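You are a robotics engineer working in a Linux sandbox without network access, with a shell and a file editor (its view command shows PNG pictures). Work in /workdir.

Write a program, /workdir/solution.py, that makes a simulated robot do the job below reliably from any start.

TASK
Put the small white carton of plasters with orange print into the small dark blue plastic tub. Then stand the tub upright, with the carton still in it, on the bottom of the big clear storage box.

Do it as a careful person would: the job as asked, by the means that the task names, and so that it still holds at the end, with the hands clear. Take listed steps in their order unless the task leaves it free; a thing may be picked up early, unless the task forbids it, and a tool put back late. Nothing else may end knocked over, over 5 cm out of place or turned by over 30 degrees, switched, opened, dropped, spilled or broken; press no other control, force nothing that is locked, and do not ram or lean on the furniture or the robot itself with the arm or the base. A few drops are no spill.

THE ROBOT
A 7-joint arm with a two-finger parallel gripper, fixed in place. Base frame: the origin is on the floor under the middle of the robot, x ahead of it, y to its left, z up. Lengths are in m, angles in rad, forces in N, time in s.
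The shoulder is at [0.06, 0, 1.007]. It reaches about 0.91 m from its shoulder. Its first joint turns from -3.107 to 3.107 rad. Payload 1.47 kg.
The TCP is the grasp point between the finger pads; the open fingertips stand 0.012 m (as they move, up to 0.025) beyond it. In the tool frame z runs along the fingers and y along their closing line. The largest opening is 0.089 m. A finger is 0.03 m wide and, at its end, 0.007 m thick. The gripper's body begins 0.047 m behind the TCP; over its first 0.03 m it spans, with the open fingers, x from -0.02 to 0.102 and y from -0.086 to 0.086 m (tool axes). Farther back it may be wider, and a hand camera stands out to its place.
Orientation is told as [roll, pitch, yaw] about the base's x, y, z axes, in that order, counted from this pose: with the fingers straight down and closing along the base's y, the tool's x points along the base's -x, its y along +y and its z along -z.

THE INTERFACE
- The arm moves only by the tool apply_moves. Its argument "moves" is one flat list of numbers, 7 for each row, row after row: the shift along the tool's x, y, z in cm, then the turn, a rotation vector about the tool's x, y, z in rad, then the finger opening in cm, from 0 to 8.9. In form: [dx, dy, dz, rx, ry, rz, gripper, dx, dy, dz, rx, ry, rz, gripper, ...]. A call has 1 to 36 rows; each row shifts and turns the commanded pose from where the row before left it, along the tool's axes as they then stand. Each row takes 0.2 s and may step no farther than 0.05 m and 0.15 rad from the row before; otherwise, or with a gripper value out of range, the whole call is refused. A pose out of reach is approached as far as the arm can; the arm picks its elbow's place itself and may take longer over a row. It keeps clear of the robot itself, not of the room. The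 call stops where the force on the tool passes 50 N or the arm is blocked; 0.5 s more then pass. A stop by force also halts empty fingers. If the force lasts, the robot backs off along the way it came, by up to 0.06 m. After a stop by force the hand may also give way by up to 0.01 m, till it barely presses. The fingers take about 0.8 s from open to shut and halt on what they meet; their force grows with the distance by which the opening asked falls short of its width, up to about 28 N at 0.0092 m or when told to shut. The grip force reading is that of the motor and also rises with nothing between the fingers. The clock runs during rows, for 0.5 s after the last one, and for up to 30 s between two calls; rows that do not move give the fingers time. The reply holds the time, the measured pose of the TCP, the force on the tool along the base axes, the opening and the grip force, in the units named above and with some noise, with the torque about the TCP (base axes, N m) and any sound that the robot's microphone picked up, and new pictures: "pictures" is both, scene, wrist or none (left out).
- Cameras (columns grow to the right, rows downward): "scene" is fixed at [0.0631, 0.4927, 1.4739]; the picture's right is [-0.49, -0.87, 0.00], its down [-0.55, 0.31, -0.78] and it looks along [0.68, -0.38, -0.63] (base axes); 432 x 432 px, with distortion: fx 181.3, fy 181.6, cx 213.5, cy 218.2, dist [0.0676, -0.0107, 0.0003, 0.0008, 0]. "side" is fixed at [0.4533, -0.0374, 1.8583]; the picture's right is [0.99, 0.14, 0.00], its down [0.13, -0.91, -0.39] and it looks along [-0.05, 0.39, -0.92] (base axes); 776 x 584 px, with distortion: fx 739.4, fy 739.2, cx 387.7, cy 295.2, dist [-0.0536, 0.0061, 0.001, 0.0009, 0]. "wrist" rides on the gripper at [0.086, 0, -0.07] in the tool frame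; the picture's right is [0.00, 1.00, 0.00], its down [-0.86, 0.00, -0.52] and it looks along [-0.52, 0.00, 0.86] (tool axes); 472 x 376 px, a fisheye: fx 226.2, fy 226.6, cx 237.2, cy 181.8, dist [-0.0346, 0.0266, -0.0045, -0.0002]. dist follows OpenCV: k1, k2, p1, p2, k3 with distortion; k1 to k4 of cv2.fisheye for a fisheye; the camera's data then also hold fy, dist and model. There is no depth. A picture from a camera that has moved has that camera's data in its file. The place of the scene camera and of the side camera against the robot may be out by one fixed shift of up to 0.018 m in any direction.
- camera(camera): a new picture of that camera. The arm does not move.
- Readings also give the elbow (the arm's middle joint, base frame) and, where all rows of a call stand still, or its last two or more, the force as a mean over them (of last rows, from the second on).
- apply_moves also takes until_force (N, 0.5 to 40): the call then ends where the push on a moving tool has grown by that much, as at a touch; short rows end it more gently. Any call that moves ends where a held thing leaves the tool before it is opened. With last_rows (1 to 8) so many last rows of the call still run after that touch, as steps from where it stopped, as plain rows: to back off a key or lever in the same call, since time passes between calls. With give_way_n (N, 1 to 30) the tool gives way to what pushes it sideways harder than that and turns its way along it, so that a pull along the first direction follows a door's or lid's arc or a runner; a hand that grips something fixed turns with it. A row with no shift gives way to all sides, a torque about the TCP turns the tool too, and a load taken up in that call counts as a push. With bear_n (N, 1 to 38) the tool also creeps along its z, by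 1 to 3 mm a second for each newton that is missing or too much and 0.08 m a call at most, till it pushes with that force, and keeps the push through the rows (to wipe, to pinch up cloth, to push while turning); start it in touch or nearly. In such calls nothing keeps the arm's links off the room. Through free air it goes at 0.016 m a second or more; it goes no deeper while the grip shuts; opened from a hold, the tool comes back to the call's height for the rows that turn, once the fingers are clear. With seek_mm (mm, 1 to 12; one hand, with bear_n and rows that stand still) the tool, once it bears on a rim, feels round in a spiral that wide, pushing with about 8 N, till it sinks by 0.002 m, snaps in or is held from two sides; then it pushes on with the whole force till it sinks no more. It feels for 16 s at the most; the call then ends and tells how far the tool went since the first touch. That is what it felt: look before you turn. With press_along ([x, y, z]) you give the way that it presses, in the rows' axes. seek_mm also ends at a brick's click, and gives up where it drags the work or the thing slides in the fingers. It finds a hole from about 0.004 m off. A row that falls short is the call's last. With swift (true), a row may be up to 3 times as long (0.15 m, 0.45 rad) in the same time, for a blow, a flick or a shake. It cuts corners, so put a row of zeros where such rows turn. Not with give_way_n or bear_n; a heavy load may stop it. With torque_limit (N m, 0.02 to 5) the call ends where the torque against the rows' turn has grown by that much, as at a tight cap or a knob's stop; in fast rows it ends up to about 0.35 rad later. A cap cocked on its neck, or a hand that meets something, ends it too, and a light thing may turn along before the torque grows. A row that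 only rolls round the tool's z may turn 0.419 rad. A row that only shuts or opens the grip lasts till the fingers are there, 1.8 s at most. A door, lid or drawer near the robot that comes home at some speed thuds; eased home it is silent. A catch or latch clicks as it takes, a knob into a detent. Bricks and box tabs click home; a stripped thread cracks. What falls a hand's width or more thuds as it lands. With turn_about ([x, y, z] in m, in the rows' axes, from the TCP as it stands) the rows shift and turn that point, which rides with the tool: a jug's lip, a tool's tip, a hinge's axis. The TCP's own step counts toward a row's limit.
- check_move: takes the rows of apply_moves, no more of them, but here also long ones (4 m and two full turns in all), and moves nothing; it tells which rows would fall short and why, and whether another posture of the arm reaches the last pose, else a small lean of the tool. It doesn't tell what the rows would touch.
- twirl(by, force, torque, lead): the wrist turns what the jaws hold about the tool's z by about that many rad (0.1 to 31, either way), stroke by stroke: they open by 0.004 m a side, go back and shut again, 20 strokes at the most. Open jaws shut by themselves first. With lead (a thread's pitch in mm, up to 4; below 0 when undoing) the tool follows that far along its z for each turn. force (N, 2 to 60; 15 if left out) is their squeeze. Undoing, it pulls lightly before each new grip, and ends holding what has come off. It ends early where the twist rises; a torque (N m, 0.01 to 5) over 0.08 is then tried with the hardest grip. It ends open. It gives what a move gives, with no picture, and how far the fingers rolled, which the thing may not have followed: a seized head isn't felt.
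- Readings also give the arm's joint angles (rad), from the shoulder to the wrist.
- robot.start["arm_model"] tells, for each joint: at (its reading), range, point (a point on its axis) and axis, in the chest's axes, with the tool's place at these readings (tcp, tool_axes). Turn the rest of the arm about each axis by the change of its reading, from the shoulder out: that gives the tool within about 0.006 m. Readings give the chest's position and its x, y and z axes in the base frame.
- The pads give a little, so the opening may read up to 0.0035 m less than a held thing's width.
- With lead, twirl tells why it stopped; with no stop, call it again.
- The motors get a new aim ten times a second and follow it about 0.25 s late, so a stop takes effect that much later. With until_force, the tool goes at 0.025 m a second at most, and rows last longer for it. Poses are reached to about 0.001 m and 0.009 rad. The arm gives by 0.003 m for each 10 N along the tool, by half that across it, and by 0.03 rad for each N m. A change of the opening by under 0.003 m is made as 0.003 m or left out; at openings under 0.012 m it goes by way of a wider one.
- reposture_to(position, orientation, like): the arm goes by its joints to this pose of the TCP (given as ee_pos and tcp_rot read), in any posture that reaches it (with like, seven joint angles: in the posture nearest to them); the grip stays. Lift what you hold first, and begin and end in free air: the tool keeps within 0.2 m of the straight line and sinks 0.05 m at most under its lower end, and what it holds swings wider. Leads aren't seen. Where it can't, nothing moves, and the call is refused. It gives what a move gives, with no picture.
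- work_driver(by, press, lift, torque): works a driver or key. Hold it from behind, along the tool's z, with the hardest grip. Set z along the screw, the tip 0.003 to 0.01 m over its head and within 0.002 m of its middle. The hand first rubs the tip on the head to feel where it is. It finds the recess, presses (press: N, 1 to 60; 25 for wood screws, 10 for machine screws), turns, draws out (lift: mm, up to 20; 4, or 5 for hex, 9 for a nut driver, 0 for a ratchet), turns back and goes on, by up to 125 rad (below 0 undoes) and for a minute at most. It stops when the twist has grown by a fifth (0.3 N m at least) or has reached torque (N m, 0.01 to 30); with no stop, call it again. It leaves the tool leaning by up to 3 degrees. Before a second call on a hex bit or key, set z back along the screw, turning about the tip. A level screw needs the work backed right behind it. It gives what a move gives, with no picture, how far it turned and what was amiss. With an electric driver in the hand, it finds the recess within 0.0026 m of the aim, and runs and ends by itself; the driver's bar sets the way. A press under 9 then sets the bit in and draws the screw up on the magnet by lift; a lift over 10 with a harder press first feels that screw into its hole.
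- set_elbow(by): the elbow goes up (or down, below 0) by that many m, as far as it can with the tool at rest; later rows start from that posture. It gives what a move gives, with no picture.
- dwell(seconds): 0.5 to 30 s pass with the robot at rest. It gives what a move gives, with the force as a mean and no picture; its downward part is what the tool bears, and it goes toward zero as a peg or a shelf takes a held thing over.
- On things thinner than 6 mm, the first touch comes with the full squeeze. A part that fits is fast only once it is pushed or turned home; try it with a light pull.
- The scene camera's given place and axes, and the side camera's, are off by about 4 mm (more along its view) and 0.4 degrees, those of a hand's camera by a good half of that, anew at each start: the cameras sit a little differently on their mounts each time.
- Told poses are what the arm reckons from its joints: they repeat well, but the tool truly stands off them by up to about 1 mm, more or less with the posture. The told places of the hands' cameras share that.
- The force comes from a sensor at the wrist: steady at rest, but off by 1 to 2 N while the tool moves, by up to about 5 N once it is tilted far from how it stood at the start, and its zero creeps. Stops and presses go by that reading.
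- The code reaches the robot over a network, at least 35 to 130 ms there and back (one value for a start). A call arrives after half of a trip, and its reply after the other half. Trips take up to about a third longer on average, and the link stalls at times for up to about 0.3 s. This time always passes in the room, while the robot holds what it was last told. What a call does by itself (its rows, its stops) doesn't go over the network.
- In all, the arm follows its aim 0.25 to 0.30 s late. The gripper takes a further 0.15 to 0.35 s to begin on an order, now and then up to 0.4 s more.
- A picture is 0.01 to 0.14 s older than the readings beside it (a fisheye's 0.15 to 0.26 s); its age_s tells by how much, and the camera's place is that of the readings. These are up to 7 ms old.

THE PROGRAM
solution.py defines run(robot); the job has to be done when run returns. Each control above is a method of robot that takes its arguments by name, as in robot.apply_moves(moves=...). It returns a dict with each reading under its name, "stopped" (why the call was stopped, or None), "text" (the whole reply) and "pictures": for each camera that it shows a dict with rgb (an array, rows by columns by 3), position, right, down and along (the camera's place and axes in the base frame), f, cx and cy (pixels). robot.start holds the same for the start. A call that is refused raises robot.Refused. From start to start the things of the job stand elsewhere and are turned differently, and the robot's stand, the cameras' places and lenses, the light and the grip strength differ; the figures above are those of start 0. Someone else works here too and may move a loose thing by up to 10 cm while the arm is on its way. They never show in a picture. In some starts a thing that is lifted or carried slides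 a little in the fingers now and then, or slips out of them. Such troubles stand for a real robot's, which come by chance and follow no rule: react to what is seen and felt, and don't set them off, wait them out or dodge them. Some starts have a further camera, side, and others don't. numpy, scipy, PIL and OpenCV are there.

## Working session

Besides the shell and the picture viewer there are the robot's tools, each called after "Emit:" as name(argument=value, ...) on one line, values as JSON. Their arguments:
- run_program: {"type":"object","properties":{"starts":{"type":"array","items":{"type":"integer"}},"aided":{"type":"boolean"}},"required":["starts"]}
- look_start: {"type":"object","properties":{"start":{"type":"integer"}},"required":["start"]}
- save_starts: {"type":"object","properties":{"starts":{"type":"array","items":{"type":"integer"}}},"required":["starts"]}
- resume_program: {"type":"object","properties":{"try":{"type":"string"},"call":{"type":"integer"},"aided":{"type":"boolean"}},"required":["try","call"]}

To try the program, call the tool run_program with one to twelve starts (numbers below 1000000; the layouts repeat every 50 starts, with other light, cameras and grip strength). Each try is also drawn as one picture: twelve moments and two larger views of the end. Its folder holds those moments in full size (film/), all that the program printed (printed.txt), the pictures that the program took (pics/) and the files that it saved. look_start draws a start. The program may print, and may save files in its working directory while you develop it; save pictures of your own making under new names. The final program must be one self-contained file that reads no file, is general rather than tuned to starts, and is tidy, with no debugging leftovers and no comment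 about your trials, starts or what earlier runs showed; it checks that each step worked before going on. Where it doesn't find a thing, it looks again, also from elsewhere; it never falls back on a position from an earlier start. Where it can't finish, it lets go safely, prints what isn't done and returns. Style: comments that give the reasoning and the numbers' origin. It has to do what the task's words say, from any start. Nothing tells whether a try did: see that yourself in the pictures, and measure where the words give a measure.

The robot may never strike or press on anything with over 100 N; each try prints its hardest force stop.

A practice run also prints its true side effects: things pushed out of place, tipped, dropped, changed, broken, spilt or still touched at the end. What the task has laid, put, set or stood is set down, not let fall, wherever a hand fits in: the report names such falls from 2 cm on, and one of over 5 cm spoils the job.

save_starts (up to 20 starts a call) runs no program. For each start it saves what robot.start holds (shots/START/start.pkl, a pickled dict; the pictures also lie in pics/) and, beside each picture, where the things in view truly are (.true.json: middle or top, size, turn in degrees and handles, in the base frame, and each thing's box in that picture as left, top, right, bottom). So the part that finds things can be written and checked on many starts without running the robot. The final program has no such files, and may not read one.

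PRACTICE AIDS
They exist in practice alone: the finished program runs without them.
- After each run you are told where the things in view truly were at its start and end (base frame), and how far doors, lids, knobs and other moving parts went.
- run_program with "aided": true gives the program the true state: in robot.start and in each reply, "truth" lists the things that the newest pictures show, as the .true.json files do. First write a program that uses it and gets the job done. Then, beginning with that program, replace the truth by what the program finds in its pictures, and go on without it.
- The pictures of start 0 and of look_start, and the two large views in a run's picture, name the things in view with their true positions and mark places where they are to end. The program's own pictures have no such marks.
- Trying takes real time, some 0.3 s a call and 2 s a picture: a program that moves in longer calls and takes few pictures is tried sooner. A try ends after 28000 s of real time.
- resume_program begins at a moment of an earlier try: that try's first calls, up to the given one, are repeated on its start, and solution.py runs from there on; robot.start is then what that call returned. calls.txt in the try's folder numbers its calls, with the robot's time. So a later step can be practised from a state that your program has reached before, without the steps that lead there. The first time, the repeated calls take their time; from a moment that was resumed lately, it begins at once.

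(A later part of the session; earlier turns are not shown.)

```bash
cd /workdir; cat > tab.py <<'E'
import pickle,json,glob,os,sys
for i in sorted(int(d) for d in os.listdir('shots')):
    s=pickle.load(open(f'shots/{i}/start.pkl','rb'))
    T={}
    for f in glob.glob(f'shots/{i}/pics/*.true.json'):
        for t in json.load(open(f))['things']:
            if t['name']!='face mask': T[t['name']]=t
    print(i,list(s['pictures']),s['ee_pos'],s['tcp_rot'],s['chest position'][2])
    for n,t in T.items():
        print('    ',n,{k:v for k,v in t.items() if k not in('name','box')})
E
python3 tab.py
```

```text
0 ['scene', 'wrist', 'side'] [0.3869, -0.0595, 1.0868] [0.0, 0.002, 0.0] 1.0069
     box of plasters {'centre': [0.347, 0.288, 0.812], 'size': [0.072, 0.026, 0.105], 'yaw': 177.0, 'tilt': 0, 'foot_top_z': [0.76, 0.865]}
     small plastic tub {'centre': [0.54, 0.282, 0.805], 'size': [0.215, 0.127, 0.091], 'yaw': -4.0, 'tilt': 0, 'foot_top_z': [0.76, 0.851]}
     storage box {'top': [0.597, 0.499, 0.764], 'size': [0.35, 0.244], 'yaw': -1.0}
1 ['scene', 'wrist', 'side'] [0.1986, 0.393, 1.1018] [0.0, 0.0, -0.001] 1.007
     box of plasters {'centre': [0.328, 0.272, 0.812], 'size': [0.072, 0.026, 0.105], 'yaw': -175.0, 'tilt': 0, 'foot_top_z': [0.76, 0.865]}
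     small plastic tub {'centre': [0.49, 0.282, 0.805], 'size': [0.215, 0.127, 0.091], 'yaw': -4.0, 'tilt': 0, 'foot_top_z': [0.76, 0.851]}
     storage box {'centre': [0.547, 0.499, 0.882], 'size': [0.476, 0.354, 0.245], 'yaw': -1.0, 'tilt': 0, 'foot_top_z': [0.76, 1.005]}
     left box latch {'centre': [0.3, 0.502, 0.972], 'handles': [[0.305, 0.502, 0.962]], 'moves': 'turns', 'axis': [-0.01, -1.0, 0.0], 'pivot': [0.312, 0.502, 0.987], 'now': 150.1, 'shut_open': [0.0, 150.0]}
2 ['scene', 'wrist', 'side'] [0.1699, 0.3686, 1.1555] [-0.002, 0.0, 0.0] 1.007
     box of plasters {'centre': [0.367, 0.217, 0.812], 'size': [0.072, 0.026, 0.105], 'yaw': 172.0, 'tilt': 0, 'foot_top_z': [0.76, 0.865]}
     small plastic tub {'centre': [0.54, 0.232, 0.805], 'size': [0.215, 0.127, 0.091], 'yaw': -4.0, 'tilt': 0, 'foot_top_z': [0.76, 0.851]}
     storage box {'top': [0.597, 0.449, 0.764], 'size': [0.35, 0.244], 'yaw': -1.0}
     left box latch {'centre': [0.35, 0.452, 0.972], 'handles': [[0.355, 0.452, 0.962]], 'moves': 'turns', 'axis': [-0.01, -1.0, 0.0], 'pivot': [0.362, 0.452, 0.987], 'now': 150.1, 'shut_open': [0.0, 150.0]}
3 ['scene', 'wrist', 'side'] [0.3388, 0.3155, 1.1707] [0.0, 0.0, 0.0] 1.007
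     box of plasters {'centre': [0.362, 0.211, 0.812], 'size': [0.072, 0.026, 0.105], 'yaw': -9.0, 'tilt': 0, 'foot_top_z': [0.76, 0.865]}
     small plastic tub {'centre': [0.54, 0.232, 0.805], 'size': [0.215, 0.127, 0.091], 'yaw': -4.0, 'tilt': 0, 'foot_top_z': [0.76, 0.851]}
     storage box {'centre': [0.597, 0.449, 0.882], 'size': [0.476, 0.354, 0.245], 'yaw': -1.0, 'tilt': 0, 'foot_top_z': [0.76, 1.005]}
     left box latch {'centre': [0.35, 0.452, 0.972], 'handles': [[0.355, 0.452, 0.962]], 'moves': 'turns', 'axis': [-0.01, -1.0, 0.0], 'pivot': [0.362, 0.452, 0.987], 'now': 150.1, 'shut_open': [0.0, 150.0]}
4 ['scene', 'wrist', 'side'] [0.3652, 0.1413, 1.0933] [0.0, 0.0, 0.002] 1.007
     box of plasters {'centre': [0.309, 0.226, 0.812], 'size': [0.072, 0.026, 0.105], 'yaw': -150.0, 'tilt': 0, 'foot_top_z': [0.76, 0.865]}
     small plastic tub {'centre': [0.49, 0.232, 0.805], 'size': [0.215, 0.127, 0.091], 'yaw': -4.0, 'tilt': 0, 'foot_top_z': [0.76, 0.851]}
     storage box {'top': [0.547, 0.449, 0.764], 'size': [0.35, 0.244], 'yaw': -1.0}
     left box latch {'centre': [0.3, 0.452, 0.972], 'handles': [[0.305, 0.452, 0.962]], 'moves': 'turns', 'axis': [-0.01, -1.0, 0.0], 'pivot': [0.312, 0.452, 0.987], 'now': 150.1, 'shut_open': [0.0, 150.0]}
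5 ['scene', 'wrist', 'side'] [0.3811, 0.3742, 1.0785] [0.0, 0.0, 0.0] 1.0069
     box of plasters {'centre': [0.31, 0.281, 0.812], 'size': [0.072, 0.026, 0.105], 'yaw': -177.0, 'tilt': 0, 'foot_top_z': [0.76, 0.865]}
     small plastic tub {'centre': [0.49, 0.282, 0.805], 'size': [0.215, 0.127, 0.091], 'yaw': -4.0, 'tilt': 0, 'foot_top_z': [0.76, 0.851]}
     storage box {'centre': [0.547, 0.499, 0.882], 'size': [0.476, 0.354, 0.245], 'yaw': -1.0, 'tilt': 0, 'foot_top_z': [0.76, 1.005]}
     left box latch {'centre': [0.3, 0.502, 0.972], 'handles': [[0.305, 0.502, 0.962]], 'moves': 'turns', 'axis': [-0.01, -1.0, 0.0], 'pivot': [0.312, 0.502, 0.987], 'now': 150.1, 'shut_open': [0.0, 150.0]}
     right box latch {'centre': [0.787, 0.496, 0.968], 'handles': [[0.777, 0.496, 0.962]], 'moves': 'turns', 'axis': [0.01, 1.0, 0.0], 'pivot': [0.782, 0.496, 0.987], 'now': 176.0, 'shut_open': [0.0, 150.0]}
6 ['scene', 'wrist', 'side'] [0.2878, 0.4233, 1.1634] [0.0, 0.0, -0.004] 1.0071
     box of plasters {'centre': [0.262, 0.286, 0.812], 'size': [0.072, 0.026, 0.105], 'yaw': 4.0, 'tilt': 0, 'foot_top_z': [0.76, 0.865]}
     small plastic tub {'centre': [0.44, 0.282, 0.805], 'size': [0.215, 0.127, 0.091], 'yaw': -4.0, 'tilt': 0, 'foot_top_z': [0.76, 0.851]}
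     storage box {'centre': [0.497, 0.499, 0.882], 'size': [0.476, 0.354, 0.245], 'yaw': -1.0, 'tilt': 0, 'foot_top_z': [0.76, 1.005]}
     left box latch {'centre': [0.25, 0.502, 0.972], 'handles': [[0.255, 0.502, 0.962]], 'moves': 'turns', 'axis': [-0.01, -1.0, 0.0], 'pivot': [0.262, 0.502, 0.987], 'now': 150.1, 'shut_open': [0.0, 150.0]}
7 ['scene', 'wrist', 'side'] [0.3041, 0.4194, 1.1076] [0.0, 0.0, 0.0] 1.0068
     box of plasters {'centre': [0.293, 0.232, 0.812], 'size': [0.072, 0.026, 0.105], 'yaw': 177.0, 'tilt': 0, 'foot_top_z': [0.76, 0.865]}
     small plastic tub {'centre': [0.49, 0.232, 0.805], 'size': [0.215, 0.127, 0.091], 'yaw': -4.0, 'tilt': 0, 'foot_top_z': [0.76, 0.851]}
     storage box {'centre': [0.547, 0.449, 0.882], 'size': [0.476, 0.354, 0.245], 'yaw': -1.0, 'tilt': 0, 'foot_top_z': [0.76, 1.005]}
     left box latch {'centre': [0.3, 0.452, 0.972], 'handles': [[0.305, 0.452, 0.962]], 'moves': 'turns', 'axis': [-0.01, -1.0, 0.0], 'pivot': [0.312, 0.452, 0.987], 'now': 150.1, 'shut_open': [0.0, 150.0]}
     storage box lid {'centre': [0.551, 0.703, 0.907], 'size': [0.462, 0.366, 0.023], 'yaw': -1.0, 'tilt': 50, 'foot_top_z': [0.76, 1.055]}
8 ['scene', 'wrist', 'side'] [0.3553, 0.3435, 1.158] [0.0, 0.0, 0.0] 1.0069
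     box of plasters {'centre': [0.259, 0.21, 0.812], 'size': [0.072, 0.026, 0.105], 'yaw': -11.0, 'tilt': 0, 'foot_top_z': [0.76, 0.865]}
     small plastic tub {'centre': [0.44, 0.232, 0.805], 'size': [0.215, 0.127, 0.091], 'yaw': -4.0, 'tilt': 0, 'foot_top_z': [0.76, 0.851]}
     storage box {'centre': [0.497, 0.449, 0.882], 'size': [0.476, 0.354, 0.245], 'yaw': -1.0, 'tilt': 0, 'foot_top_z': [0.76, 1.005]}
     left box latch {'centre': [0.25, 0.452, 0.972], 'handles': [[0.255, 0.452, 0.962]], 'moves': 'turns', 'axis': [-0.01, -1.0, 0.0], 'pivot': [0.262, 0.452, 0.987], 'now': 150.1, 'shut_open': [0.0, 150.0]}
     right box latch {'centre': [0.737, 0.446, 0.968], 'handles': [[0.727, 0.446, 0.962]], 'moves': 'turns', 'axis': [0.01, 1.0, 0.0], 'pivot': [0.732, 0.446, 0.987], 'now': 176.0, 'shut_open': [0.0, 150.0]}
9 ['scene', 'wrist', 'side'] [0.3333, 0.3209, 1.1378] [0.0, 0.0, 0.0] 1.007
     box of plasters {'centre': [0.327, 0.219, 0.812], 'size': [0.072, 0.026, 0.105], 'yaw': -176.0, 'tilt': 0, 'foot_top_z': [0.76, 0.865]}
     small plastic tub {'centre': [0.49, 0.232, 0.805], 'size': [0.215, 0.127, 0.091], 'yaw': -4.0, 'tilt': 0, 'foot_top_z': [0.76, 0.851]}
     storage box {'centre': [0.547, 0.449, 0.882], 'size': [0.476, 0.354, 0.245], 'yaw': -1.0, 'tilt': 0, 'foot_top_z': [0.76, 1.005]}
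     left box latch {'centre': [0.3, 0.452, 0.972], 'handles': [[0.305, 0.452, 0.962]], 'moves': 'turns', 'axis': [-0.01, -1.0, 0.0], 'pivot': [0.312, 0.452, 0.987], 'now': 150.1, 'shut_open': [0.0, 150.0]}
10 ['scene', 'wrist', 'side'] [0.3913, 0.0206, 1.1328] [0.002, -0.002, 0.0] 1.0072
     box of plasters {'centre': [0.302, 0.233, 0.812], 'size': [0.072, 0.026, 0.105], 'yaw': -177.0, 'tilt': 0, 'foot_top_z': [0.76, 0.865]}
     small plastic tub {'centre': [0.49, 0.232, 0.805], 'size': [0.215, 0.127, 0.091], 'yaw': -4.0, 'tilt': 0, 'foot_top_z': [0.76, 0.851]}
     storage box {'top': [0.547, 0.449, 0.764], 'size': [0.35, 0.244], 'yaw': -1.0}
11 ['scene', 'wrist', 'side'] [0.3453, 0.2905, 1.1525] [0.0, 0.0, -0.002] 1.0069
     box of plasters {'centre': [0.355, 0.212, 0.812], 'size': [0.072, 0.026, 0.105], 'yaw': 171.0, 'tilt': 0, 'foot_top_z': [0.76, 0.865]}
     small plastic tub {'centre': [0.54, 0.232, 0.805], 'size': [0.215, 0.127, 0.091], 'yaw': -4.0, 'tilt': 0, 'foot_top_z': [0.76, 0.851]}
     storage box {'centre': [0.597, 0.449, 0.882], 'size': [0.476, 0.354, 0.245], 'yaw': -1.0, 'tilt': 0, 'foot_top_z': [0.76, 1.005]}
     left box latch {'centre': [0.35, 0.452, 0.972], 'handles': [[0.355, 0.452, 0.962]], 'moves': 'turns', 'axis': [-0.01, -1.0, 0.0], 'pivot': [0.362, 0.452, 0.987], 'now': 150.1, 'shut_open': [0.0, 150.0]}
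12 ['scene', 'wrist', 'side'] [0.364, 0.2258, 1.1004] [0.0, 0.0, 0.0] 1.007
     box of plasters {'centre': [0.312, 0.221, 0.812], 'size': [0.072, 0.026, 0.105], 'yaw': -36.0, 'tilt': 0, 'foot_top_z': [0.76, 0.865]}
     small plastic tub {'centre': [0.49, 0.232, 0.805], 'size': [0.215, 0.127, 0.091], 'yaw': -4.0, 'tilt': 0, 'foot_top_z': [0.76, 0.851]}
     storage box {'centre': [0.547, 0.449, 0.882], 'size': [0.476, 0.354, 0.245], 'yaw': -1.0, 'tilt': 0, 'foot_top_z': [0.76, 1.005]}
     left box latch {'centre': [0.3, 0.452, 0.972], 'handles': [[0.305, 0.452, 0.962]], 'moves': 'turns', 'axis': [-0.01, -1.0, 0.0], 'pivot': [0.312, 0.452, 0.987], 'now': 150.1, 'shut_open': [0.0, 150.0]}
13 ['scene', 'wrist', 'side'] [0.3601, 0.0624, 1.0882] [-0.002, -0.002, 0.0] 1.0071
     box of plasters {'centre': [0.244, 0.236, 0.812], 'size': [0.072, 0.026, 0.105], 'yaw': -4.0, 'tilt': 0, 'foot_top_z': [0.76, 0.865]}
     small plastic tub {'centre': [0.44, 0.232, 0.805], 'size': [0.215, 0.127, 0.091], 'yaw': -4.0, 'tilt': 0, 'foot_top_z': [0.76, 0.851]}
     storage box {'top': [0.497, 0.449, 0.764], 'size': [0.35, 0.244], 'yaw': -1.0}
14 ['scene', 'wrist', 'side'] [0.3812, 0.302, 1.1435] [0.0, 0.0, -0.001] 1.007
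     box of plasters {'centre': [0.374, 0.206, 0.812], 'size': [0.072, 0.026, 0.105], 'yaw': 175.0, 'tilt': 0, 'foot_top_z': [0.76, 0.865]}
     small plastic tub {'centre': [0.54, 0.232, 0.805], 'size': [0.215, 0.127, 0.091], 'yaw': -4.0, 'tilt': 0, 'foot_top_z': [0.76, 0.851]}
     storage box {'centre': [0.597, 0.449, 0.882], 'size': [0.476, 0.354, 0.245], 'yaw': -1.0, 'tilt': 0, 'foot_top_z': [0.76, 1.005]}
     left box latch {'centre': [0.35, 0.452, 0.972], 'handles': [[0.355, 0.452, 0.962]], 'moves': 'turns', 'axis': [-0.01, -1.0, 0.0], 'pivot': [0.362, 0.452, 0.987], 'now': 150.1, 'shut_open': [0.0, 150.0]}
15 ['scene', 'wrist', 'side'] [0.3522, 0.4015, 1.1335] [0.002, 0.0, 0.0] 1.0069
     box of plasters {'centre': [0.255, 0.258, 0.812], 'size': [0.072, 0.026, 0.105], 'yaw': 4.0, 'tilt': 0, 'foot_top_z': [0.76, 0.865]}
     small plastic tub {'centre': [0.44, 0.282, 0.805], 'size': [0.215, 0.127, 0.091], 'yaw': -4.0, 'tilt': 0, 'foot_top_z': [0.76, 0.851]}
     storage box {'centre': [0.497, 0.499, 0.882], 'size': [0.476, 0.354, 0.245], 'yaw': -1.0, 'tilt': 0, 'foot_top_z': [0.76, 1.005]}
     left box latch {'centre': [0.25, 0.502, 0.972], 'handles': [[0.255, 0.502, 0.962]], 'moves': 'turns', 'axis': [-0.01, -1.0, 0.0], 'pivot': [0.262, 0.502, 0.987], 'now': 150.1, 'shut_open': [0.0, 150.0]}
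     right box latch {'centre': [0.737, 0.496, 0.968], 'handles': [[0.727, 0.496, 0.962]], 'moves': 'turns', 'axis': [0.01, 1.0, 0.0], 'pivot': [0.732, 0.496, 0.987], 'now': 176.0, 'shut_open': [0.0, 150.0]}
     storage box lid {'centre': [0.501, 0.753, 0.907], 'size': [0.462, 0.366, 0.023], 'yaw': -1.0, 'tilt': 50, 'foot_top_z': [0.76, 1.055]}
16 ['scene', 'wrist', 'side'] [0.0955, 0.3959, 1.141] [0.0, 0.0, 0.0] 1.007
     box of plasters {'centre': [0.242, 0.22, 0.812], 'size': [0.072, 0.026, 0.105], 'yaw': 171.0, 'tilt': 0, 'foot_top_z': [0.76, 0.865]}
     small plastic tub {'centre': [0.44, 0.232, 0.805], 'size': [0.215, 0.127, 0.091], 'yaw': -4.0, 'tilt': 0, 'foot_top_z': [0.76, 0.851]}
     storage box {'top': [0.497, 0.449, 0.764], 'size': [0.35, 0.244], 'yaw': -1.0}
     left box latch {'centre': [0.25, 0.452, 0.972], 'handles': [[0.255, 0.452, 0.962]], 'moves': 'turns', 'axis': [-0.01, -1.0, 0.0], 'pivot': [0.262, 0.452, 0.987], 'now': 150.1, 'shut_open': [0.0, 150.0]}
17 ['scene', 'wrist', 'side'] [0.2588, 0.4186, 1.0825] [0.0, 0.0, 0.002] 1.007
     box of plasters {'centre': [0.371, 0.21, 0.812], 'size': [0.072, 0.026, 0.105], 'yaw': 166.0, 'tilt': 0, 'foot_top_z': [0.76, 0.865]}
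     small plastic tub {'centre': [0.54, 0.232, 0.805], 'size': [0.215, 0.127, 0.091], 'yaw': -4.0, 'tilt': 0, 'foot_top_z': [0.76, 0.851]}
     storage box {'centre': [0.597, 0.449, 0.882], 'size': [0.476, 0.354, 0.245], 'yaw': -1.0, 'tilt': 0, 'foot_top_z': [0.76, 1.005]}
     left box latch {'centre': [0.35, 0.452, 0.972], 'handles': [[0.355, 0.452, 0.962]], 'moves': 'turns', 'axis': [-0.01, -1.0, 0.0], 'pivot': [0.362, 0.452, 0.987], 'now': 150.1, 'shut_open': [0.0, 150.0]}
18 ['scene', 'wrist', 'side'] [0.1509, 0.4453, 1.068] [0.0, 0.0, 0.0] 1.0069
     box of plasters {'centre': [0.26, 0.282, 0.812], 'size': [0.072, 0.026, 0.105], 'yaw': 7.0, 'tilt': 0, 'foot_top_z': [0.76, 0.865]}
     small plastic tub {'centre': [0.44, 0.282, 0.805], 'size': [0.215, 0.127, 0.091], 'yaw': -4.0, 'tilt': 0, 'foot_top_z': [0.76, 0.851]}
     storage box {'centre': [0.497, 0.499, 0.882], 'size': [0.476, 0.354, 0.245], 'yaw': -1.0, 'tilt': 0, 'foot_top_z': [0.76, 1.005]}
     left box latch {'centre': [0.25, 0.502, 0.972], 'handles': [[0.255, 0.502, 0.962]], 'moves': 'turns', 'axis': [-0.01, -1.0, 0.0], 'pivot': [0.262, 0.502, 0.987], 'now': 150.1, 'shut_open': [0.0, 150.0]}
19 ['scene', 'wrist', 'side'] [0.2683, 0.3357, 1.1485] [0.0, 0.002, -0.002] 1.0071
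     box of plasters {'centre': [0.275, 0.285, 0.812], 'size': [0.072, 0.026, 0.105], 'yaw': 0.0, 'tilt': 0, 'foot_top_z': [0.76, 0.865]}
     small plastic tub {'centre': [0.44, 0.282, 0.805], 'size': [0.215, 0.127, 0.091], 'yaw': -4.0, 'tilt': 0, 'foot_top_z': [0.76, 0.851]}
     storage box {'centre': [0.497, 0.499, 0.882], 'size': [0.476, 0.354, 0.245], 'yaw': -1.0, 'tilt': 0, 'foot_top_z': [0.76, 1.005]}
     left box latch {'centre': [0.25, 0.502, 0.972], 'handles': [[0.255, 0.502, 0.962]], 'moves': 'turns', 'axis': [-0.01, -1.0, 0.0], 'pivot': [0.262, 0.502, 0.987], 'now': 150.1, 'shut_open': [0.0, 150.0]}
20 ['scene', 'wrist', 'side'] [0.3871, 0.3679, 1.0892] [0.0, 0.0, 0.0] 1.0068
     box of plasters {'centre': [0.309, 0.285, 0.812], 'size': [0.072, 0.026, 0.105], 'yaw': -170.0, 'tilt': 0, 'foot_top_z': [0.76, 0.865]}
     small plastic tub {'centre': [0.49, 0.282, 0.805], 'size': [0.215, 0.127, 0.091], 'yaw': -4.0, 'tilt': 0, 'foot_top_z': [0.76, 0.851]}
     storage box {'centre': [0.547, 0.499, 0.882], 'size': [0.476, 0.354, 0.245], 'yaw': -1.0, 'tilt': 0, 'foot_top_z': [0.76, 1.005]}
     left box latch {'centre': [0.3, 0.502, 0.972], 'handles': [[0.305, 0.502, 0.962]], 'moves': 'turns', 'axis': [-0.01, -1.0, 0.0], 'pivot': [0.312, 0.502, 0.987], 'now': 150.1, 'shut_open': [0.0, 150.0]}
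     right box latch {'centre': [0.787, 0.496, 0.968], 'handles': [[0.777, 0.496, 0.962]], 'moves': 'turns', 'axis': [0.01, 1.0, 0.0], 'pivot': [0.782, 0.496, 0.987], 'now': 176.0, 'shut_open': [0.0, 150.0]}
21 ['scene', 'wrist', 'side'] [0.3811, 0.1777, 1.1185] [0.0, 0.0, 0.0] 1.007
     box of plasters {'centre': [0.349, 0.277, 0.812], 'size': [0.072, 0.026, 0.105], 'yaw': 174.0, 'tilt': 0, 'foot_top_z': [0.76, 0.865]}
     small plastic tub {'centre': [0.54, 0.282, 0.805], 'size': [0.215, 0.127, 0.091], 'yaw': -4.0, 'tilt': 0, 'foot_top_z': [0.76, 0.851]}
     storage box {'top': [0.597, 0.499, 0.764], 'size': [0.35, 0.244], 'yaw': -1.0}
     left box latch {'centre': [0.35, 0.502, 0.972], 'handles': [[0.355, 0.502, 0.962]], 'moves': 'turns', 'axis': [-0.01, -1.0, 0.0], 'pivot': [0.362, 0.502, 0.987], 'now': 150.1, 'shut_open': [0.0, 150.0]}
22 ['scene', 'wrist', 'side'] [0.2, 0.4618, 1.0902] [0.002, 0.0, -0.002] 1.007
     box of plasters {'centre': [0.345, 0.222, 0.812], 'size': [0.072, 0.026, 0.105], 'yaw': -8.0, 'tilt': 0, 'foot_top_z': [0.76, 0.865]}
     small plastic tub {'centre': [0.54, 0.232, 0.805], 'size': [0.215, 0.127, 0.091], 'yaw': -4.0, 'tilt': 0, 'foot_top_z': [0.76, 0.851]}
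     storage box {'top': [0.597, 0.449, 0.764], 'size': [0.35, 0.244], 'yaw': -1.0}
     left box latch {'centre': [0.35, 0.452, 0.972], 'handles': [[0.355, 0.452, 0.962]], 'moves': 'turns', 'axis': [-0.01, -1.0, 0.0], 'pivot': [0.362, 0.452, 0.987], 'now': 150.1, 'shut_open': [0.0, 150.0]}
23 ['scene', 'wrist', 'side'] [0.3613, 0.1499, 1.1134] [0.0, 0.0, 0.0] 1.0069
     box of plasters {'centre': [0.32, 0.211, 0.812], 'size': [0.072, 0.026, 0.105], 'yaw': 0.0, 'tilt': 0, 'foot_top_z': [0.76, 0.865]}
     small plastic tub {'centre': [0.49, 0.232, 0.805], 'size': [0.215, 0.127, 0.091], 'yaw': -4.0, 'tilt': 0, 'foot_top_z': [0.76, 0.851]}
     storage box {'top': [0.547, 0.449, 0.764], 'size': [0.35, 0.244], 'yaw': -1.0}
     left box latch {'centre': [0.3, 0.452, 0.972], 'handles': [[0.305, 0.452, 0.962]], 'moves': 'turns', 'axis': [-0.01, -1.0, 0.0], 'pivot': [0.312, 0.452, 0.987], 'now': 150.1, 'shut_open': [0.0, 150.0]}
24 ['scene', 'wrist', 'side'] [0.312, -0.0706, 1.1446] [0.0, 0.001, 0.002] 1.0071
     box of plasters {'centre': [0.375, 0.235, 0.812], 'size': [0.072, 0.026, 0.105], 'yaw': 0.0, 'tilt': 0, 'foot_top_z': [0.76, 0.865]}
     small plastic tub {'centre': [0.54, 0.232, 0.805], 'size': [0.215, 0.127, 0.091], 'yaw': -4.0, 'tilt': 0, 'foot_top_z': [0.76, 0.851]}
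     storage box {'top': [0.597, 0.449, 0.764], 'size': [0.35, 0.244], 'yaw': -1.0}
25 ['scene', 'wrist', 'side'] [0.1588, 0.447, 1.1187] [0.0, 0.0, 0.0] 1.0069
     box of plasters {'centre': [0.275, 0.185, 0.812], 'size': [0.072, 0.026, 0.105], 'yaw': 0.0, 'tilt': 0, 'foot_top_z': [0.76, 0.865]}
     small plastic tub {'centre': [0.44, 0.182, 0.805], 'size': [0.215, 0.127, 0.091], 'yaw': -4.0, 'tilt': 0, 'foot_top_z': [0.76, 0.851]}
     storage box {'centre': [0.497, 0.399, 0.882], 'size': [0.476, 0.354, 0.245], 'yaw': -1.0, 'tilt': 0, 'foot_top_z': [0.76, 1.005]}
     left box latch {'centre': [0.25, 0.402, 0.972], 'handles': [[0.255, 0.402, 0.962]], 'moves': 'turns', 'axis': [-0.01, -1.0, 0.0], 'pivot': [0.262, 0.402, 0.987], 'now': 150.1, 'shut_open': [0.0, 150.0]}
26 ['scene', 'wrist', 'side'] [0.3668, 0.2996, 1.1155] [0.0, 0.0, 0.002] 1.0071
     box of plasters {'centre': [0.325, 0.185, 0.812], 'size': [0.072, 0.026, 0.105], 'yaw': 0.0, 'tilt': 0, 'foot_top_z': [0.76, 0.865]}
     small plastic tub {'centre': [0.49, 0.182, 0.805], 'size': [0.215, 0.127, 0.091], 'yaw': -4.0, 'tilt': 0, 'foot_top_z': [0.76, 0.851]}
     storage box {'centre': [0.547, 0.399, 0.882], 'size': [0.476, 0.354, 0.245], 'yaw': -1.0, 'tilt': 0, 'foot_top_z': [0.76, 1.005]}
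     left box latch {'centre': [0.3, 0.402, 0.972], 'handles': [[0.305, 0.402, 0.962]], 'moves': 'turns', 'axis': [-0.01, -1.0, 0.0], 'pivot': [0.312, 0.402, 0.987], 'now': 150.1, 'shut_open': [0.0, 150.0]}
27 ['scene', 'wrist', 'side'] [0.323, 0.3315, 1.1372] [-0.002, 0.0, 0.0] 1.007
     box of plasters {'centre': [0.325, 0.285, 0.812], 'size': [0.072, 0.026, 0.105], 'yaw': 0.0, 'tilt': 0, 'foot_top_z': [0.76, 0.865]}
     small plastic tub {'centre': [0.49, 0.282, 0.805], 'size': [0.215, 0.127, 0.091], 'yaw': -4.0, 'tilt': 0, 'foot_top_z': [0.76, 0.851]}
     storage box {'centre': [0.547, 0.499, 0.882], 'size': [0.476, 0.354, 0.245], 'yaw': -1.0, 'tilt': 0, 'foot_top_z': [0.76, 1.005]}
     left box latch {'centre': [0.3, 0.502, 0.972], 'handles': [[0.305, 0.502, 0.962]], 'moves': 'turns', 'axis': [-0.01, -1.0, 0.0], 'pivot': [0.312, 0.502, 0.987], 'now': 150.1, 'shut_open': [0.0, 150.0]}
28 ['scene', 'wrist', 'side'] [0.1041, 0.3759, 1.1594] [0.0, 0.0, 0.0] 1.007
     box of plasters {'centre': [0.275, 0.235, 0.812], 'size': [0.072, 0.026, 0.105], 'yaw': 0.0, 'tilt': 0, 'foot_top_z': [0.76, 0.865]}
     small plastic tub {'centre': [0.44, 0.232, 0.805], 'size': [0.215, 0.127, 0.091], 'yaw': -4.0, 'tilt': 0, 'foot_top_z': [0.76, 0.851]}
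     storage box {'top': [0.497, 0.449, 0.764], 'size': [0.35, 0.244], 'yaw': -1.0}
     left box latch {'centre': [0.25, 0.452, 0.972], 'handles': [[0.255, 0.452, 0.962]], 'moves': 'turns', 'axis': [-0.01, -1.0, 0.0], 'pivot': [0.262, 0.452, 0.987], 'now': 150.1, 'shut_open': [0.0, 150.0]}
29 ['scene', 'wrist', 'side'] [0.3266, 0.4001, 1.0747] [0.0, 0.0, 0.0] 1.0068
     box of plasters {'centre': [0.325, 0.235, 0.812], 'size': [0.072, 0.026, 0.105], 'yaw': 0.0, 'tilt': 0, 'foot_top_z': [0.76, 0.865]}
     small plastic tub {'centre': [0.49, 0.232, 0.805], 'size': [0.215, 0.127, 0.091], 'yaw': -4.0, 'tilt': 0, 'foot_top_z': [0.76, 0.851]}
     storage box {'centre': [0.547, 0.449, 0.882], 'size': [0.476, 0.354, 0.245], 'yaw': -1.0, 'tilt': 0, 'foot_top_z': [0.76, 1.005]}
     left box latch {'centre': [0.3, 0.452, 0.972], 'handles': [[0.305, 0.452, 0.962]], 'moves': 'turns', 'axis': [-0.01, -1.0, 0.0], 'pivot': [0.312, 0.452, 0.987], 'now': 150.1, 'shut_open': [0.0, 150.0]}
     storage box lid {'centre': [0.551, 0.703, 0.907], 'size': [0.462, 0.366, 0.023], 'yaw': -1.0, 'tilt': 50, 'foot_top_z': [0.76, 1.055]}
30 ['scene', 'wrist', 'side'] [0.4756, 0.2428, 1.1438] [0.0, 0.0, 0.0] 1.0069
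     box of plasters {'centre': [0.375, 0.235, 0.812], 'size': [0.072, 0.026, 0.105], 'yaw': 0.0, 'tilt': 0, 'foot_top_z': [0.76, 0.865]}
     small plastic tub {'centre': [0.54, 0.232, 0.805], 'size': [0.215, 0.127, 0.091], 'yaw': -4.0, 'tilt': 0, 'foot_top_z': [0.76, 0.851]}
     storage box {'centre': [0.597, 0.449, 0.882], 'size': [0.476, 0.354, 0.245], 'yaw': -1.0, 'tilt': 0, 'foot_top_z': [0.76, 1.005]}
     left box latch {'centre': [0.35, 0.452, 0.972], 'handles': [[0.355, 0.452, 0.962]], 'moves': 'turns', 'axis': [-0.01, -1.0, 0.0], 'pivot': [0.362, 0.452, 0.987], 'now': 150.1, 'shut_open': [0.0, 150.0]}
31 ['scene', 'wrist', 'side'] [0.1964, 0.4285, 1.1315] [0.0, 0.0, 0.0] 1.0068
     box of plasters {'centre': [0.275, 0.185, 0.812], 'size': [0.072, 0.026, 0.105], 'yaw': 0.0, 'tilt': 0, 'foot_top_z': [0.76, 0.865]}
     small plastic tub {'centre': [0.44, 0.182, 0.805], 'size': [0.215, 0.127, 0.091], 'yaw': -4.0, 'tilt': 0, 'foot_top_z': [0.76, 0.851]}
     storage box {'centre': [0.497, 0.399, 0.882], 'size': [0.476, 0.354, 0.245], 'yaw': -1.0, 'tilt': 0, 'foot_top_z': [0.76, 1.005]}
     left box latch {'centre': [0.25, 0.402, 0.972], 'handles': [[0.255, 0.402, 0.962]], 'moves': 'turns', 'axis': [-0.01, -1.0, 0.0], 'pivot': [0.262, 0.402, 0.987], 'now': 150.1, 'shut_open': [0.0, 150.0]}
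     storage box lid {'centre': [0.501, 0.653, 0.907], 'size': [0.462, 0.366, 0.023], 'yaw': -1.0, 'tilt': 50, 'foot_top_z': [0.76, 1.055]}
32 ['scene', 'wrist', 'side'] [0.3684, -0.0358, 1.0802] [0.0, 0.0, -0.002] 1.0071
     box of plasters {'centre': [0.325, 0.185, 0.812], 'size': [0.072, 0.026, 0.105], 'yaw': 0.0, 'tilt': 0, 'foot_top_z': [0.76, 0.865]}
     small plastic tub {'centre': [0.49, 0.182, 0.805], 'size': [0.215, 0.127, 0.091], 'yaw': -4.0, 'tilt': 0, 'foot_top_z': [0.76, 0.851]}
     storage box {'top': [0.547, 0.399, 0.764], 'size': [0.35, 0.244], 'yaw': -1.0}
33 ['scene', 'wrist', 'side'] [0.388, -0.0499, 1.1203] [0.0, 0.0, 0.0] 1.0069
     box of plasters {'centre': [0.325, 0.285, 0.812], 'size': [0.072, 0.026, 0.105], 'yaw': 0.0, 'tilt': 0, 'foot_top_z': [0.76, 0.865]}
     small plastic tub {'centre': [0.49, 0.282, 0.805], 'size': [0.215, 0.127, 0.091], 'yaw': -4.0, 'tilt': 0, 'foot_top_z': [0.76, 0.851]}
     storage box {'top': [0.547, 0.499, 0.764], 'size': [0.35, 0.244], 'yaw': -1.0}
34 ['scene', 'wrist', 'side'] [0.3788, -0.0517, 1.0665] [0.0, 0.0, 0.0] 1.007
     box of plasters {'centre': [0.275, 0.235, 0.812], 'size': [0.072, 0.026, 0.105], 'yaw': 0.0, 'tilt': 0, 'foot_top_z': [0.76, 0.865]}
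     small plastic tub {'centre': [0.44, 0.232, 0.805], 'size': [0.215, 0.127, 0.091], 'yaw': -4.0, 'tilt': 0, 'foot_top_z': [0.76, 0.851]}
     storage box {'top': [0.497, 0.449, 0.764], 'size': [0.35, 0.244], 'yaw': -1.0}
35 ['scene', 'wrist', 'side'] [0.4125, 0.0054, 1.0799] [0.0, 0.0, -0.002] 1.0071
     box of plasters {'centre': [0.325, 0.235, 0.812], 'size': [0.072, 0.026, 0.105], 'yaw': 0.0, 'tilt': 0, 'foot_top_z': [0.76, 0.865]}
     small plastic tub {'centre': [0.49, 0.232, 0.805], 'size': [0.215, 0.127, 0.091], 'yaw': -4.0, 'tilt': 0, 'foot_top_z': [0.76, 0.851]}
     storage box {'top': [0.547, 0.449, 0.764], 'size': [0.35, 0.244], 'yaw': -1.0}
36 ['scene', 'wrist', 'side'] [0.3716, 0.0137, 1.1255] [0.0, 0.0, 0.002] 1.0069
     box of plasters {'centre': [0.325, 0.185, 0.812], 'size': [0.072, 0.026, 0.105], 'yaw': 0.0, 'tilt': 0, 'foot_top_z': [0.76, 0.865]}
     small plastic tub {'centre': [0.49, 0.182, 0.805], 'size': [0.215, 0.127, 0.091], 'yaw': -4.0, 'tilt': 0, 'foot_top_z': [0.76, 0.851]}
     storage box {'top': [0.547, 0.399, 0.764], 'size': [0.35, 0.244], 'yaw': -1.0}
     left box latch {'centre': [0.3, 0.402, 0.972], 'handles': [[0.305, 0.402, 0.962]], 'moves': 'turns', 'axis': [-0.01, -1.0, 0.0], 'pivot': [0.312, 0.402, 0.987], 'now': 150.1, 'shut_open': [0.0, 150.0]}
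37 ['scene', 'wrist', 'side'] [0.267, 0.3564, 1.1099] [0.0, -0.002, 0.0] 1.0071
     box of plasters {'centre': [0.325, 0.285, 0.812], 'size': [0.072, 0.026, 0.105], 'yaw': 0.0, 'tilt': 0, 'foot_top_z': [0.76, 0.865]}
     small plastic tub {'centre': [0.49, 0.282, 0.805], 'size': [0.215, 0.127, 0.091], 'yaw': -4.0, 'tilt': 0, 'foot_top_z': [0.76, 0.851]}
     storage box {'centre': [0.547, 0.499, 0.882], 'size': [0.476, 0.354, 0.245], 'yaw': -1.0, 'tilt': 0, 'foot_top_z': [0.76, 1.005]}
     left box latch {'centre': [0.3, 0.502, 0.972], 'handles': [[0.305, 0.502, 0.962]], 'moves': 'turns', 'axis': [-0.01, -1.0, 0.0], 'pivot': [0.312, 0.502, 0.987], 'now': 150.1, 'shut_open': [0.0, 150.0]}
38 ['scene', 'wrist', 'side'] [0.4776, 0.2394, 1.1692] [0.0, 0.0, -0.002] 1.0071
     box of plasters {'centre': [0.275, 0.235, 0.812], 'size': [0.072, 0.026, 0.105], 'yaw': 0.0, 'tilt': 0, 'foot_top_z': [0.76, 0.865]}
     small plastic tub {'centre': [0.44, 0.232, 0.805], 'size': [0.215, 0.127, 0.091], 'yaw': -4.0, 'tilt': 0, 'foot_top_z': [0.76, 0.851]}
     storage box {'centre': [0.497, 0.449, 0.882], 'size': [0.476, 0.354, 0.245], 'yaw': -1.0, 'tilt': 0, 'foot_top_z': [0.76, 1.005]}
     left box latch {'centre': [0.25, 0.452, 0.972], 'handles': [[0.255, 0.452, 0.962]], 'moves': 'turns', 'axis': [-0.01, -1.0, 0.0], 'pivot': [0.262, 0.452, 0.987], 'now': 150.1, 'shut_open': [0.0, 150.0]}
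     right box latch {'centre': [0.737, 0.446, 0.968], 'handles': [[0.727, 0.446, 0.962]], 'moves': 'turns', 'axis': [0.01, 1.0, 0.0], 'pivot': [0.732, 0.446, 0.987], 'now': 176.0, 'shut_open': [0.0, 150.0]}
39 ['scene', 'wrist', 'side'] [0.3917, 0.0051, 1.0667] [0.002, 0.002, -0.002] 1.0069
     box of plasters {'centre': [0.325, 0.235, 0.812], 'size': [0.072, 0.026, 0.105], 'yaw': 0.0, 'tilt': 0, 'foot_top_z': [0.76, 0.865]}
     small plastic tub {'centre': [0.49, 0.232, 0.805], 'size': [0.215, 0.127, 0.091], 'yaw': -4.0, 'tilt': 0, 'foot_top_z': [0.76, 0.851]}
     storage box {'top': [0.547, 0.449, 0.764], 'size': [0.35, 0.244], 'yaw': -1.0}
```

```bash
cd /workdir; mkdir -p v; cat > mont.py <<'E'
import pickle,sys,numpy as np,cv2
cam=sys.argv[1]; ids=[int(a) for a in sys.argv[3:]]; sc=float(sys.argv[2])
ims=[]
for i in ids:
    s=pickle.load(open(f'shots/{i}/start.pkl','rb'))
    im=s['pictures'][cam]['rgb'][:,:,::-1].copy()
    im=cv2.resize(im,None,fx=sc,fy=sc,interpolation=cv2.INTER_CUBIC if sc>1 else cv2.INTER_AREA)
    cv2.putText(im,str(i),(5,20),0,0.7,(0,255,255),2)
    ims.append(im)
h=max(i.shape[0] for i in ims);w=max(i.shape[1] for i in ims)
n=int(np.ceil(np.sqrt(len(ims))))
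M=np.zeros((h*((len(ims)+n-1)//n),w*n,3),np.uint8)
for k,im in enumerate(ims): M[k//n*h:k//n*h+im.shape[0],k%n*w:k%n*w+im.shape[1]]=im
cv2.imwrite(f'v/m_{cam}.png',M)
E
python3 mont.py side 0.6 1 2 3 4 5 6 7 8 9; python3 mont.py wrist 1 1 2 3 4 5 6 7 8 9; python3 mont.py scene 1 1 2 3 4 5 6 7 8 9
python3 - <<'E'
import pickle
for i in range(40):
    s=pickle.load(open(f'/workdir/shots/{i}/start.pkl','rb'))
    print(i,[(c,p['rgb'].shape[:2],p['f'],p['position'].round(2).tolist()) for c,p in s['pictures'].items()])
E
```

```text
0 [('scene', (432, 432), 181.3, [0.06, 0.49, 1.47]), ('wrist', (376, 472), 226.2, [0.3, -0.06, 1.16]), ('side', (584, 776), 739.4, [0.45, -0.04, 1.86])]
1 [('scene', (432, 432), 185.4, [0.4, -0.48, 1.31]), ('wrist', (376, 472), 226.2, [0.11, 0.39, 1.17]), ('side', (584, 776), 739.4, [0.28, 0.37, 1.83])]
2 [('scene', (432, 432), 152.3, [0.4, -0.49, 1.47]), ('wrist', (376, 472), 226.2, [0.08, 0.37, 1.23]), ('side', (584, 776), 739.4, [0.94, 0.29, 2.1])]
3 [('scene', (432, 432), 195.7, [0.05, -0.48, 1.48]), ('wrist', (376, 472), 226.2, [0.25, 0.32, 1.24]), ('side', (584, 776), 535.7, [0.68, 0.38, 1.82])]
4 [('scene', (432, 432), 170.0, [0.06, -0.49, 1.31]), ('wrist', (376, 472), 226.2, [0.28, 0.14, 1.16]), ('side', (584, 776), 739.4, [0.37, 0.43, 1.84])]
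5 [('scene', (432, 432), 199.8, [0.23, -0.64, 1.48]), ('wrist', (376, 472), 226.2, [0.3, 0.37, 1.15]), ('side', (584, 776), 601.8, [0.5, 0.37, 1.84])]
6 [('scene', (432, 432), 161.2, [0.23, -0.48, 1.48]), ('wrist', (376, 472), 226.2, [0.2, 0.42, 1.23]), ('side', (584, 776), 739.4, [0.56, 0.25, 1.82])]
7 [('scene', (432, 432), 190.0, [0.06, -0.63, 1.32]), ('wrist', (376, 472), 226.2, [0.22, 0.42, 1.18]), ('side', (584, 776), 713.4, [0.48, 0.03, 1.79])]
8 [('scene', (432, 432), 164.6, [0.22, -0.48, 1.48]), ('wrist', (376, 472), 226.2, [0.27, 0.34, 1.23]), ('side', (584, 776), 699.5, [0.51, 0.05, 1.8])]
9 [('scene', (432, 432), 174.8, [0.05, -0.48, 1.32]), ('wrist', (376, 472), 226.2, [0.25, 0.32, 1.21]), ('side', (584, 776), 568.6, [0.5, 0.32, 1.84])]
10 [('scene', (432, 432), 177.5, [0.23, -0.49, 1.32]), ('wrist', (376, 472), 226.2, [0.31, 0.02, 1.2]), ('side', (584, 776), 663.5, [0.09, 0.16, 1.8])]
11 [('scene', (432, 432), 174.0, [0.23, -0.48, 1.48]), ('wrist', (376, 472), 226.2, [0.26, 0.29, 1.22]), ('side', (584, 776), 555.9, [0.65, 0.35, 1.83])]
12 [('scene', (432, 432), 192.7, [0.22, -0.48, 1.32]), ('wrist', (376, 472), 226.2, [0.28, 0.23, 1.17]), ('side', (584, 776), 739.4, [0.78, 0.5, 2.13])]
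13 [('scene', (432, 432), 183.4, [0.22, -0.48, 1.32]), ('wrist', (376, 472), 226.2, [0.27, 0.06, 1.16]), ('side', (584, 776), 525.3, [0.55, 0.4, 1.83])]
14 [('scene', (432, 432), 198.6, [0.4, -0.48, 1.32]), ('wrist', (376, 472), 226.2, [0.3, 0.3, 1.21]), ('side', (584, 776), 739.4, [0.65, 0.31, 1.83])]
15 [('scene', (432, 432), 166.2, [0.22, -0.48, 1.48]), ('wrist', (376, 472), 226.2, [0.27, 0.4, 1.2]), ('side', (584, 776), 739.4, [0.75, 0.18, 2.13])]
16 [('scene', (432, 432), 178.4, [0.4, -0.63, 1.48]), ('wrist', (376, 472), 226.2, [0.01, 0.4, 1.21]), ('side', (584, 776), 692.5, [0.53, 0.03, 1.79])]
17 [('scene', (432, 432), 166.2, [0.41, -0.48, 1.48]), ('wrist', (376, 472), 226.2, [0.17, 0.42, 1.15]), ('side', (584, 776), 739.4, [0.67, 0.32, 2.18])]
18 [('scene', (432, 432), 201.1, [0.22, -0.48, 1.32]), ('wrist', (376, 472), 226.2, [0.06, 0.45, 1.14]), ('side', (584, 776), 739.4, [0.19, 0.11, 1.79])]
19 [('scene', (432, 432), 165.3, [0.4, -0.48, 1.48]), ('wrist', (376, 472), 226.2, [0.18, 0.34, 1.22]), ('side', (584, 776), 586.7, [0.45, 0.38, 1.84])]
20 [('scene', (432, 432), 209.3, [0.06, -0.49, 1.47]), ('wrist', (376, 472), 226.2, [0.3, 0.37, 1.16]), ('side', (584, 776), 739.4, [0.48, 0.04, 1.78])]
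21 [('scene', (432, 432), 157.0, [0.06, 0.5, 1.31]), ('wrist', (376, 472), 226.2, [0.3, 0.18, 1.19]), ('side', (584, 776), 739.4, [0.14, 0.48, 1.79])]
22 [('scene', (432, 432), 152.4, [0.41, -0.48, 1.32]), ('wrist', (376, 472), 226.2, [0.11, 0.46, 1.16]), ('side', (584, 776), 630.3, [0.59, 0.31, 1.84])]
23 [('scene', (432, 432), 173.5, [0.06, -0.49, 1.32]), ('wrist', (376, 472), 226.2, [0.28, 0.15, 1.18]), ('side', (584, 776), 739.4, [0.37, 0.48, 2.19])]
24 [('scene', (432, 432), 169.0, [0.4, -0.48, 1.31]), ('wrist', (376, 472), 226.2, [0.23, -0.07, 1.21]), ('side', (584, 776), 494.1, [0.7, 0.39, 1.85])]
25 [('scene', (432, 432), 175.1, [0.4, -0.48, 1.48]), ('wrist', (376, 472), 226.2, [0.07, 0.45, 1.19]), ('side', (584, 776), 713.4, [0.29, 0.3, 1.84])]
26 [('scene', (432, 432), 195.2, [0.05, -0.63, 1.48]), ('wrist', (376, 472), 226.2, [0.28, 0.3, 1.19]), ('side', (584, 776), 739.4, [0.41, 0.04, 1.8])]
27 [('scene', (432, 432), 206.7, [0.06, 0.5, 1.31]), ('wrist', (376, 472), 226.2, [0.24, 0.33, 1.21]), ('side', (584, 776), 596.0, [0.59, 0.41, 1.83])]
28 [('scene', (432, 432), 210.6, [0.4, -0.49, 1.47]), ('wrist', (376, 472), 226.2, [0.02, 0.38, 1.23]), ('side', (584, 776), 540.4, [0.52, 0.35, 1.83])]
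29 [('scene', (432, 432), 213.8, [0.06, -0.48, 1.32]), ('wrist', (376, 472), 226.2, [0.24, 0.4, 1.14]), ('side', (584, 776), 581.3, [0.52, 0.37, 1.84])]
30 [('scene', (432, 432), 167.5, [0.41, -0.49, 1.47]), ('wrist', (376, 472), 226.2, [0.39, 0.24, 1.21]), ('side', (584, 776), 687.4, [0.8, 0.28, 1.77])]
31 [('scene', (432, 432), 168.7, [0.23, -0.48, 1.48]), ('wrist', (376, 472), 226.2, [0.11, 0.43, 1.2]), ('side', (584, 776), 595.4, [0.53, 0.28, 1.83])]
32 [('scene', (432, 432), 207.7, [0.06, -0.63, 1.48]), ('wrist', (376, 472), 226.2, [0.28, -0.04, 1.15]), ('side', (584, 776), 739.4, [0.86, 0.3, 2.14])]
33 [('scene', (432, 432), 160.1, [0.4, -0.48, 1.32]), ('wrist', (376, 472), 226.2, [0.3, -0.05, 1.19]), ('side', (584, 776), 739.4, [0.31, 0.08, 1.87])]
34 [('scene', (432, 432), 155.7, [0.06, 0.64, 1.31]), ('wrist', (376, 472), 226.2, [0.29, -0.05, 1.14]), ('side', (584, 776), 739.4, [0.62, 0.0, 1.81])]
35 [('scene', (432, 432), 206.4, [0.06, 0.49, 1.47]), ('wrist', (376, 472), 226.2, [0.33, 0.01, 1.15]), ('side', (584, 776), 733.3, [0.24, 0.46, 1.84])]
36 [('scene', (432, 432), 183.7, [0.41, -0.49, 1.47]), ('wrist', (376, 472), 226.2, [0.29, 0.01, 1.2]), ('side', (584, 776), 736.3, [0.29, 0.35, 1.84])]
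37 [('scene', (432, 432), 164.6, [0.41, -0.48, 1.32]), ('wrist', (376, 472), 226.2, [0.18, 0.36, 1.18]), ('side', (584, 776), 716.6, [0.59, 0.09, 1.78])]
38 [('scene', (432, 432), 168.9, [0.06, -0.49, 1.32]), ('wrist', (376, 472), 226.2, [0.39, 0.24, 1.24]), ('side', (584, 776), 739.4, [0.21, 0.36, 1.83])]
39 [('scene', (432, 432), 180.6, [0.06, 0.5, 1.47]), ('wrist', (376, 472), 226.2, [0.31, 0.0, 1.14]), ('side', (584, 776), 649.7, [0.14, 0.08, 1.8])]
```

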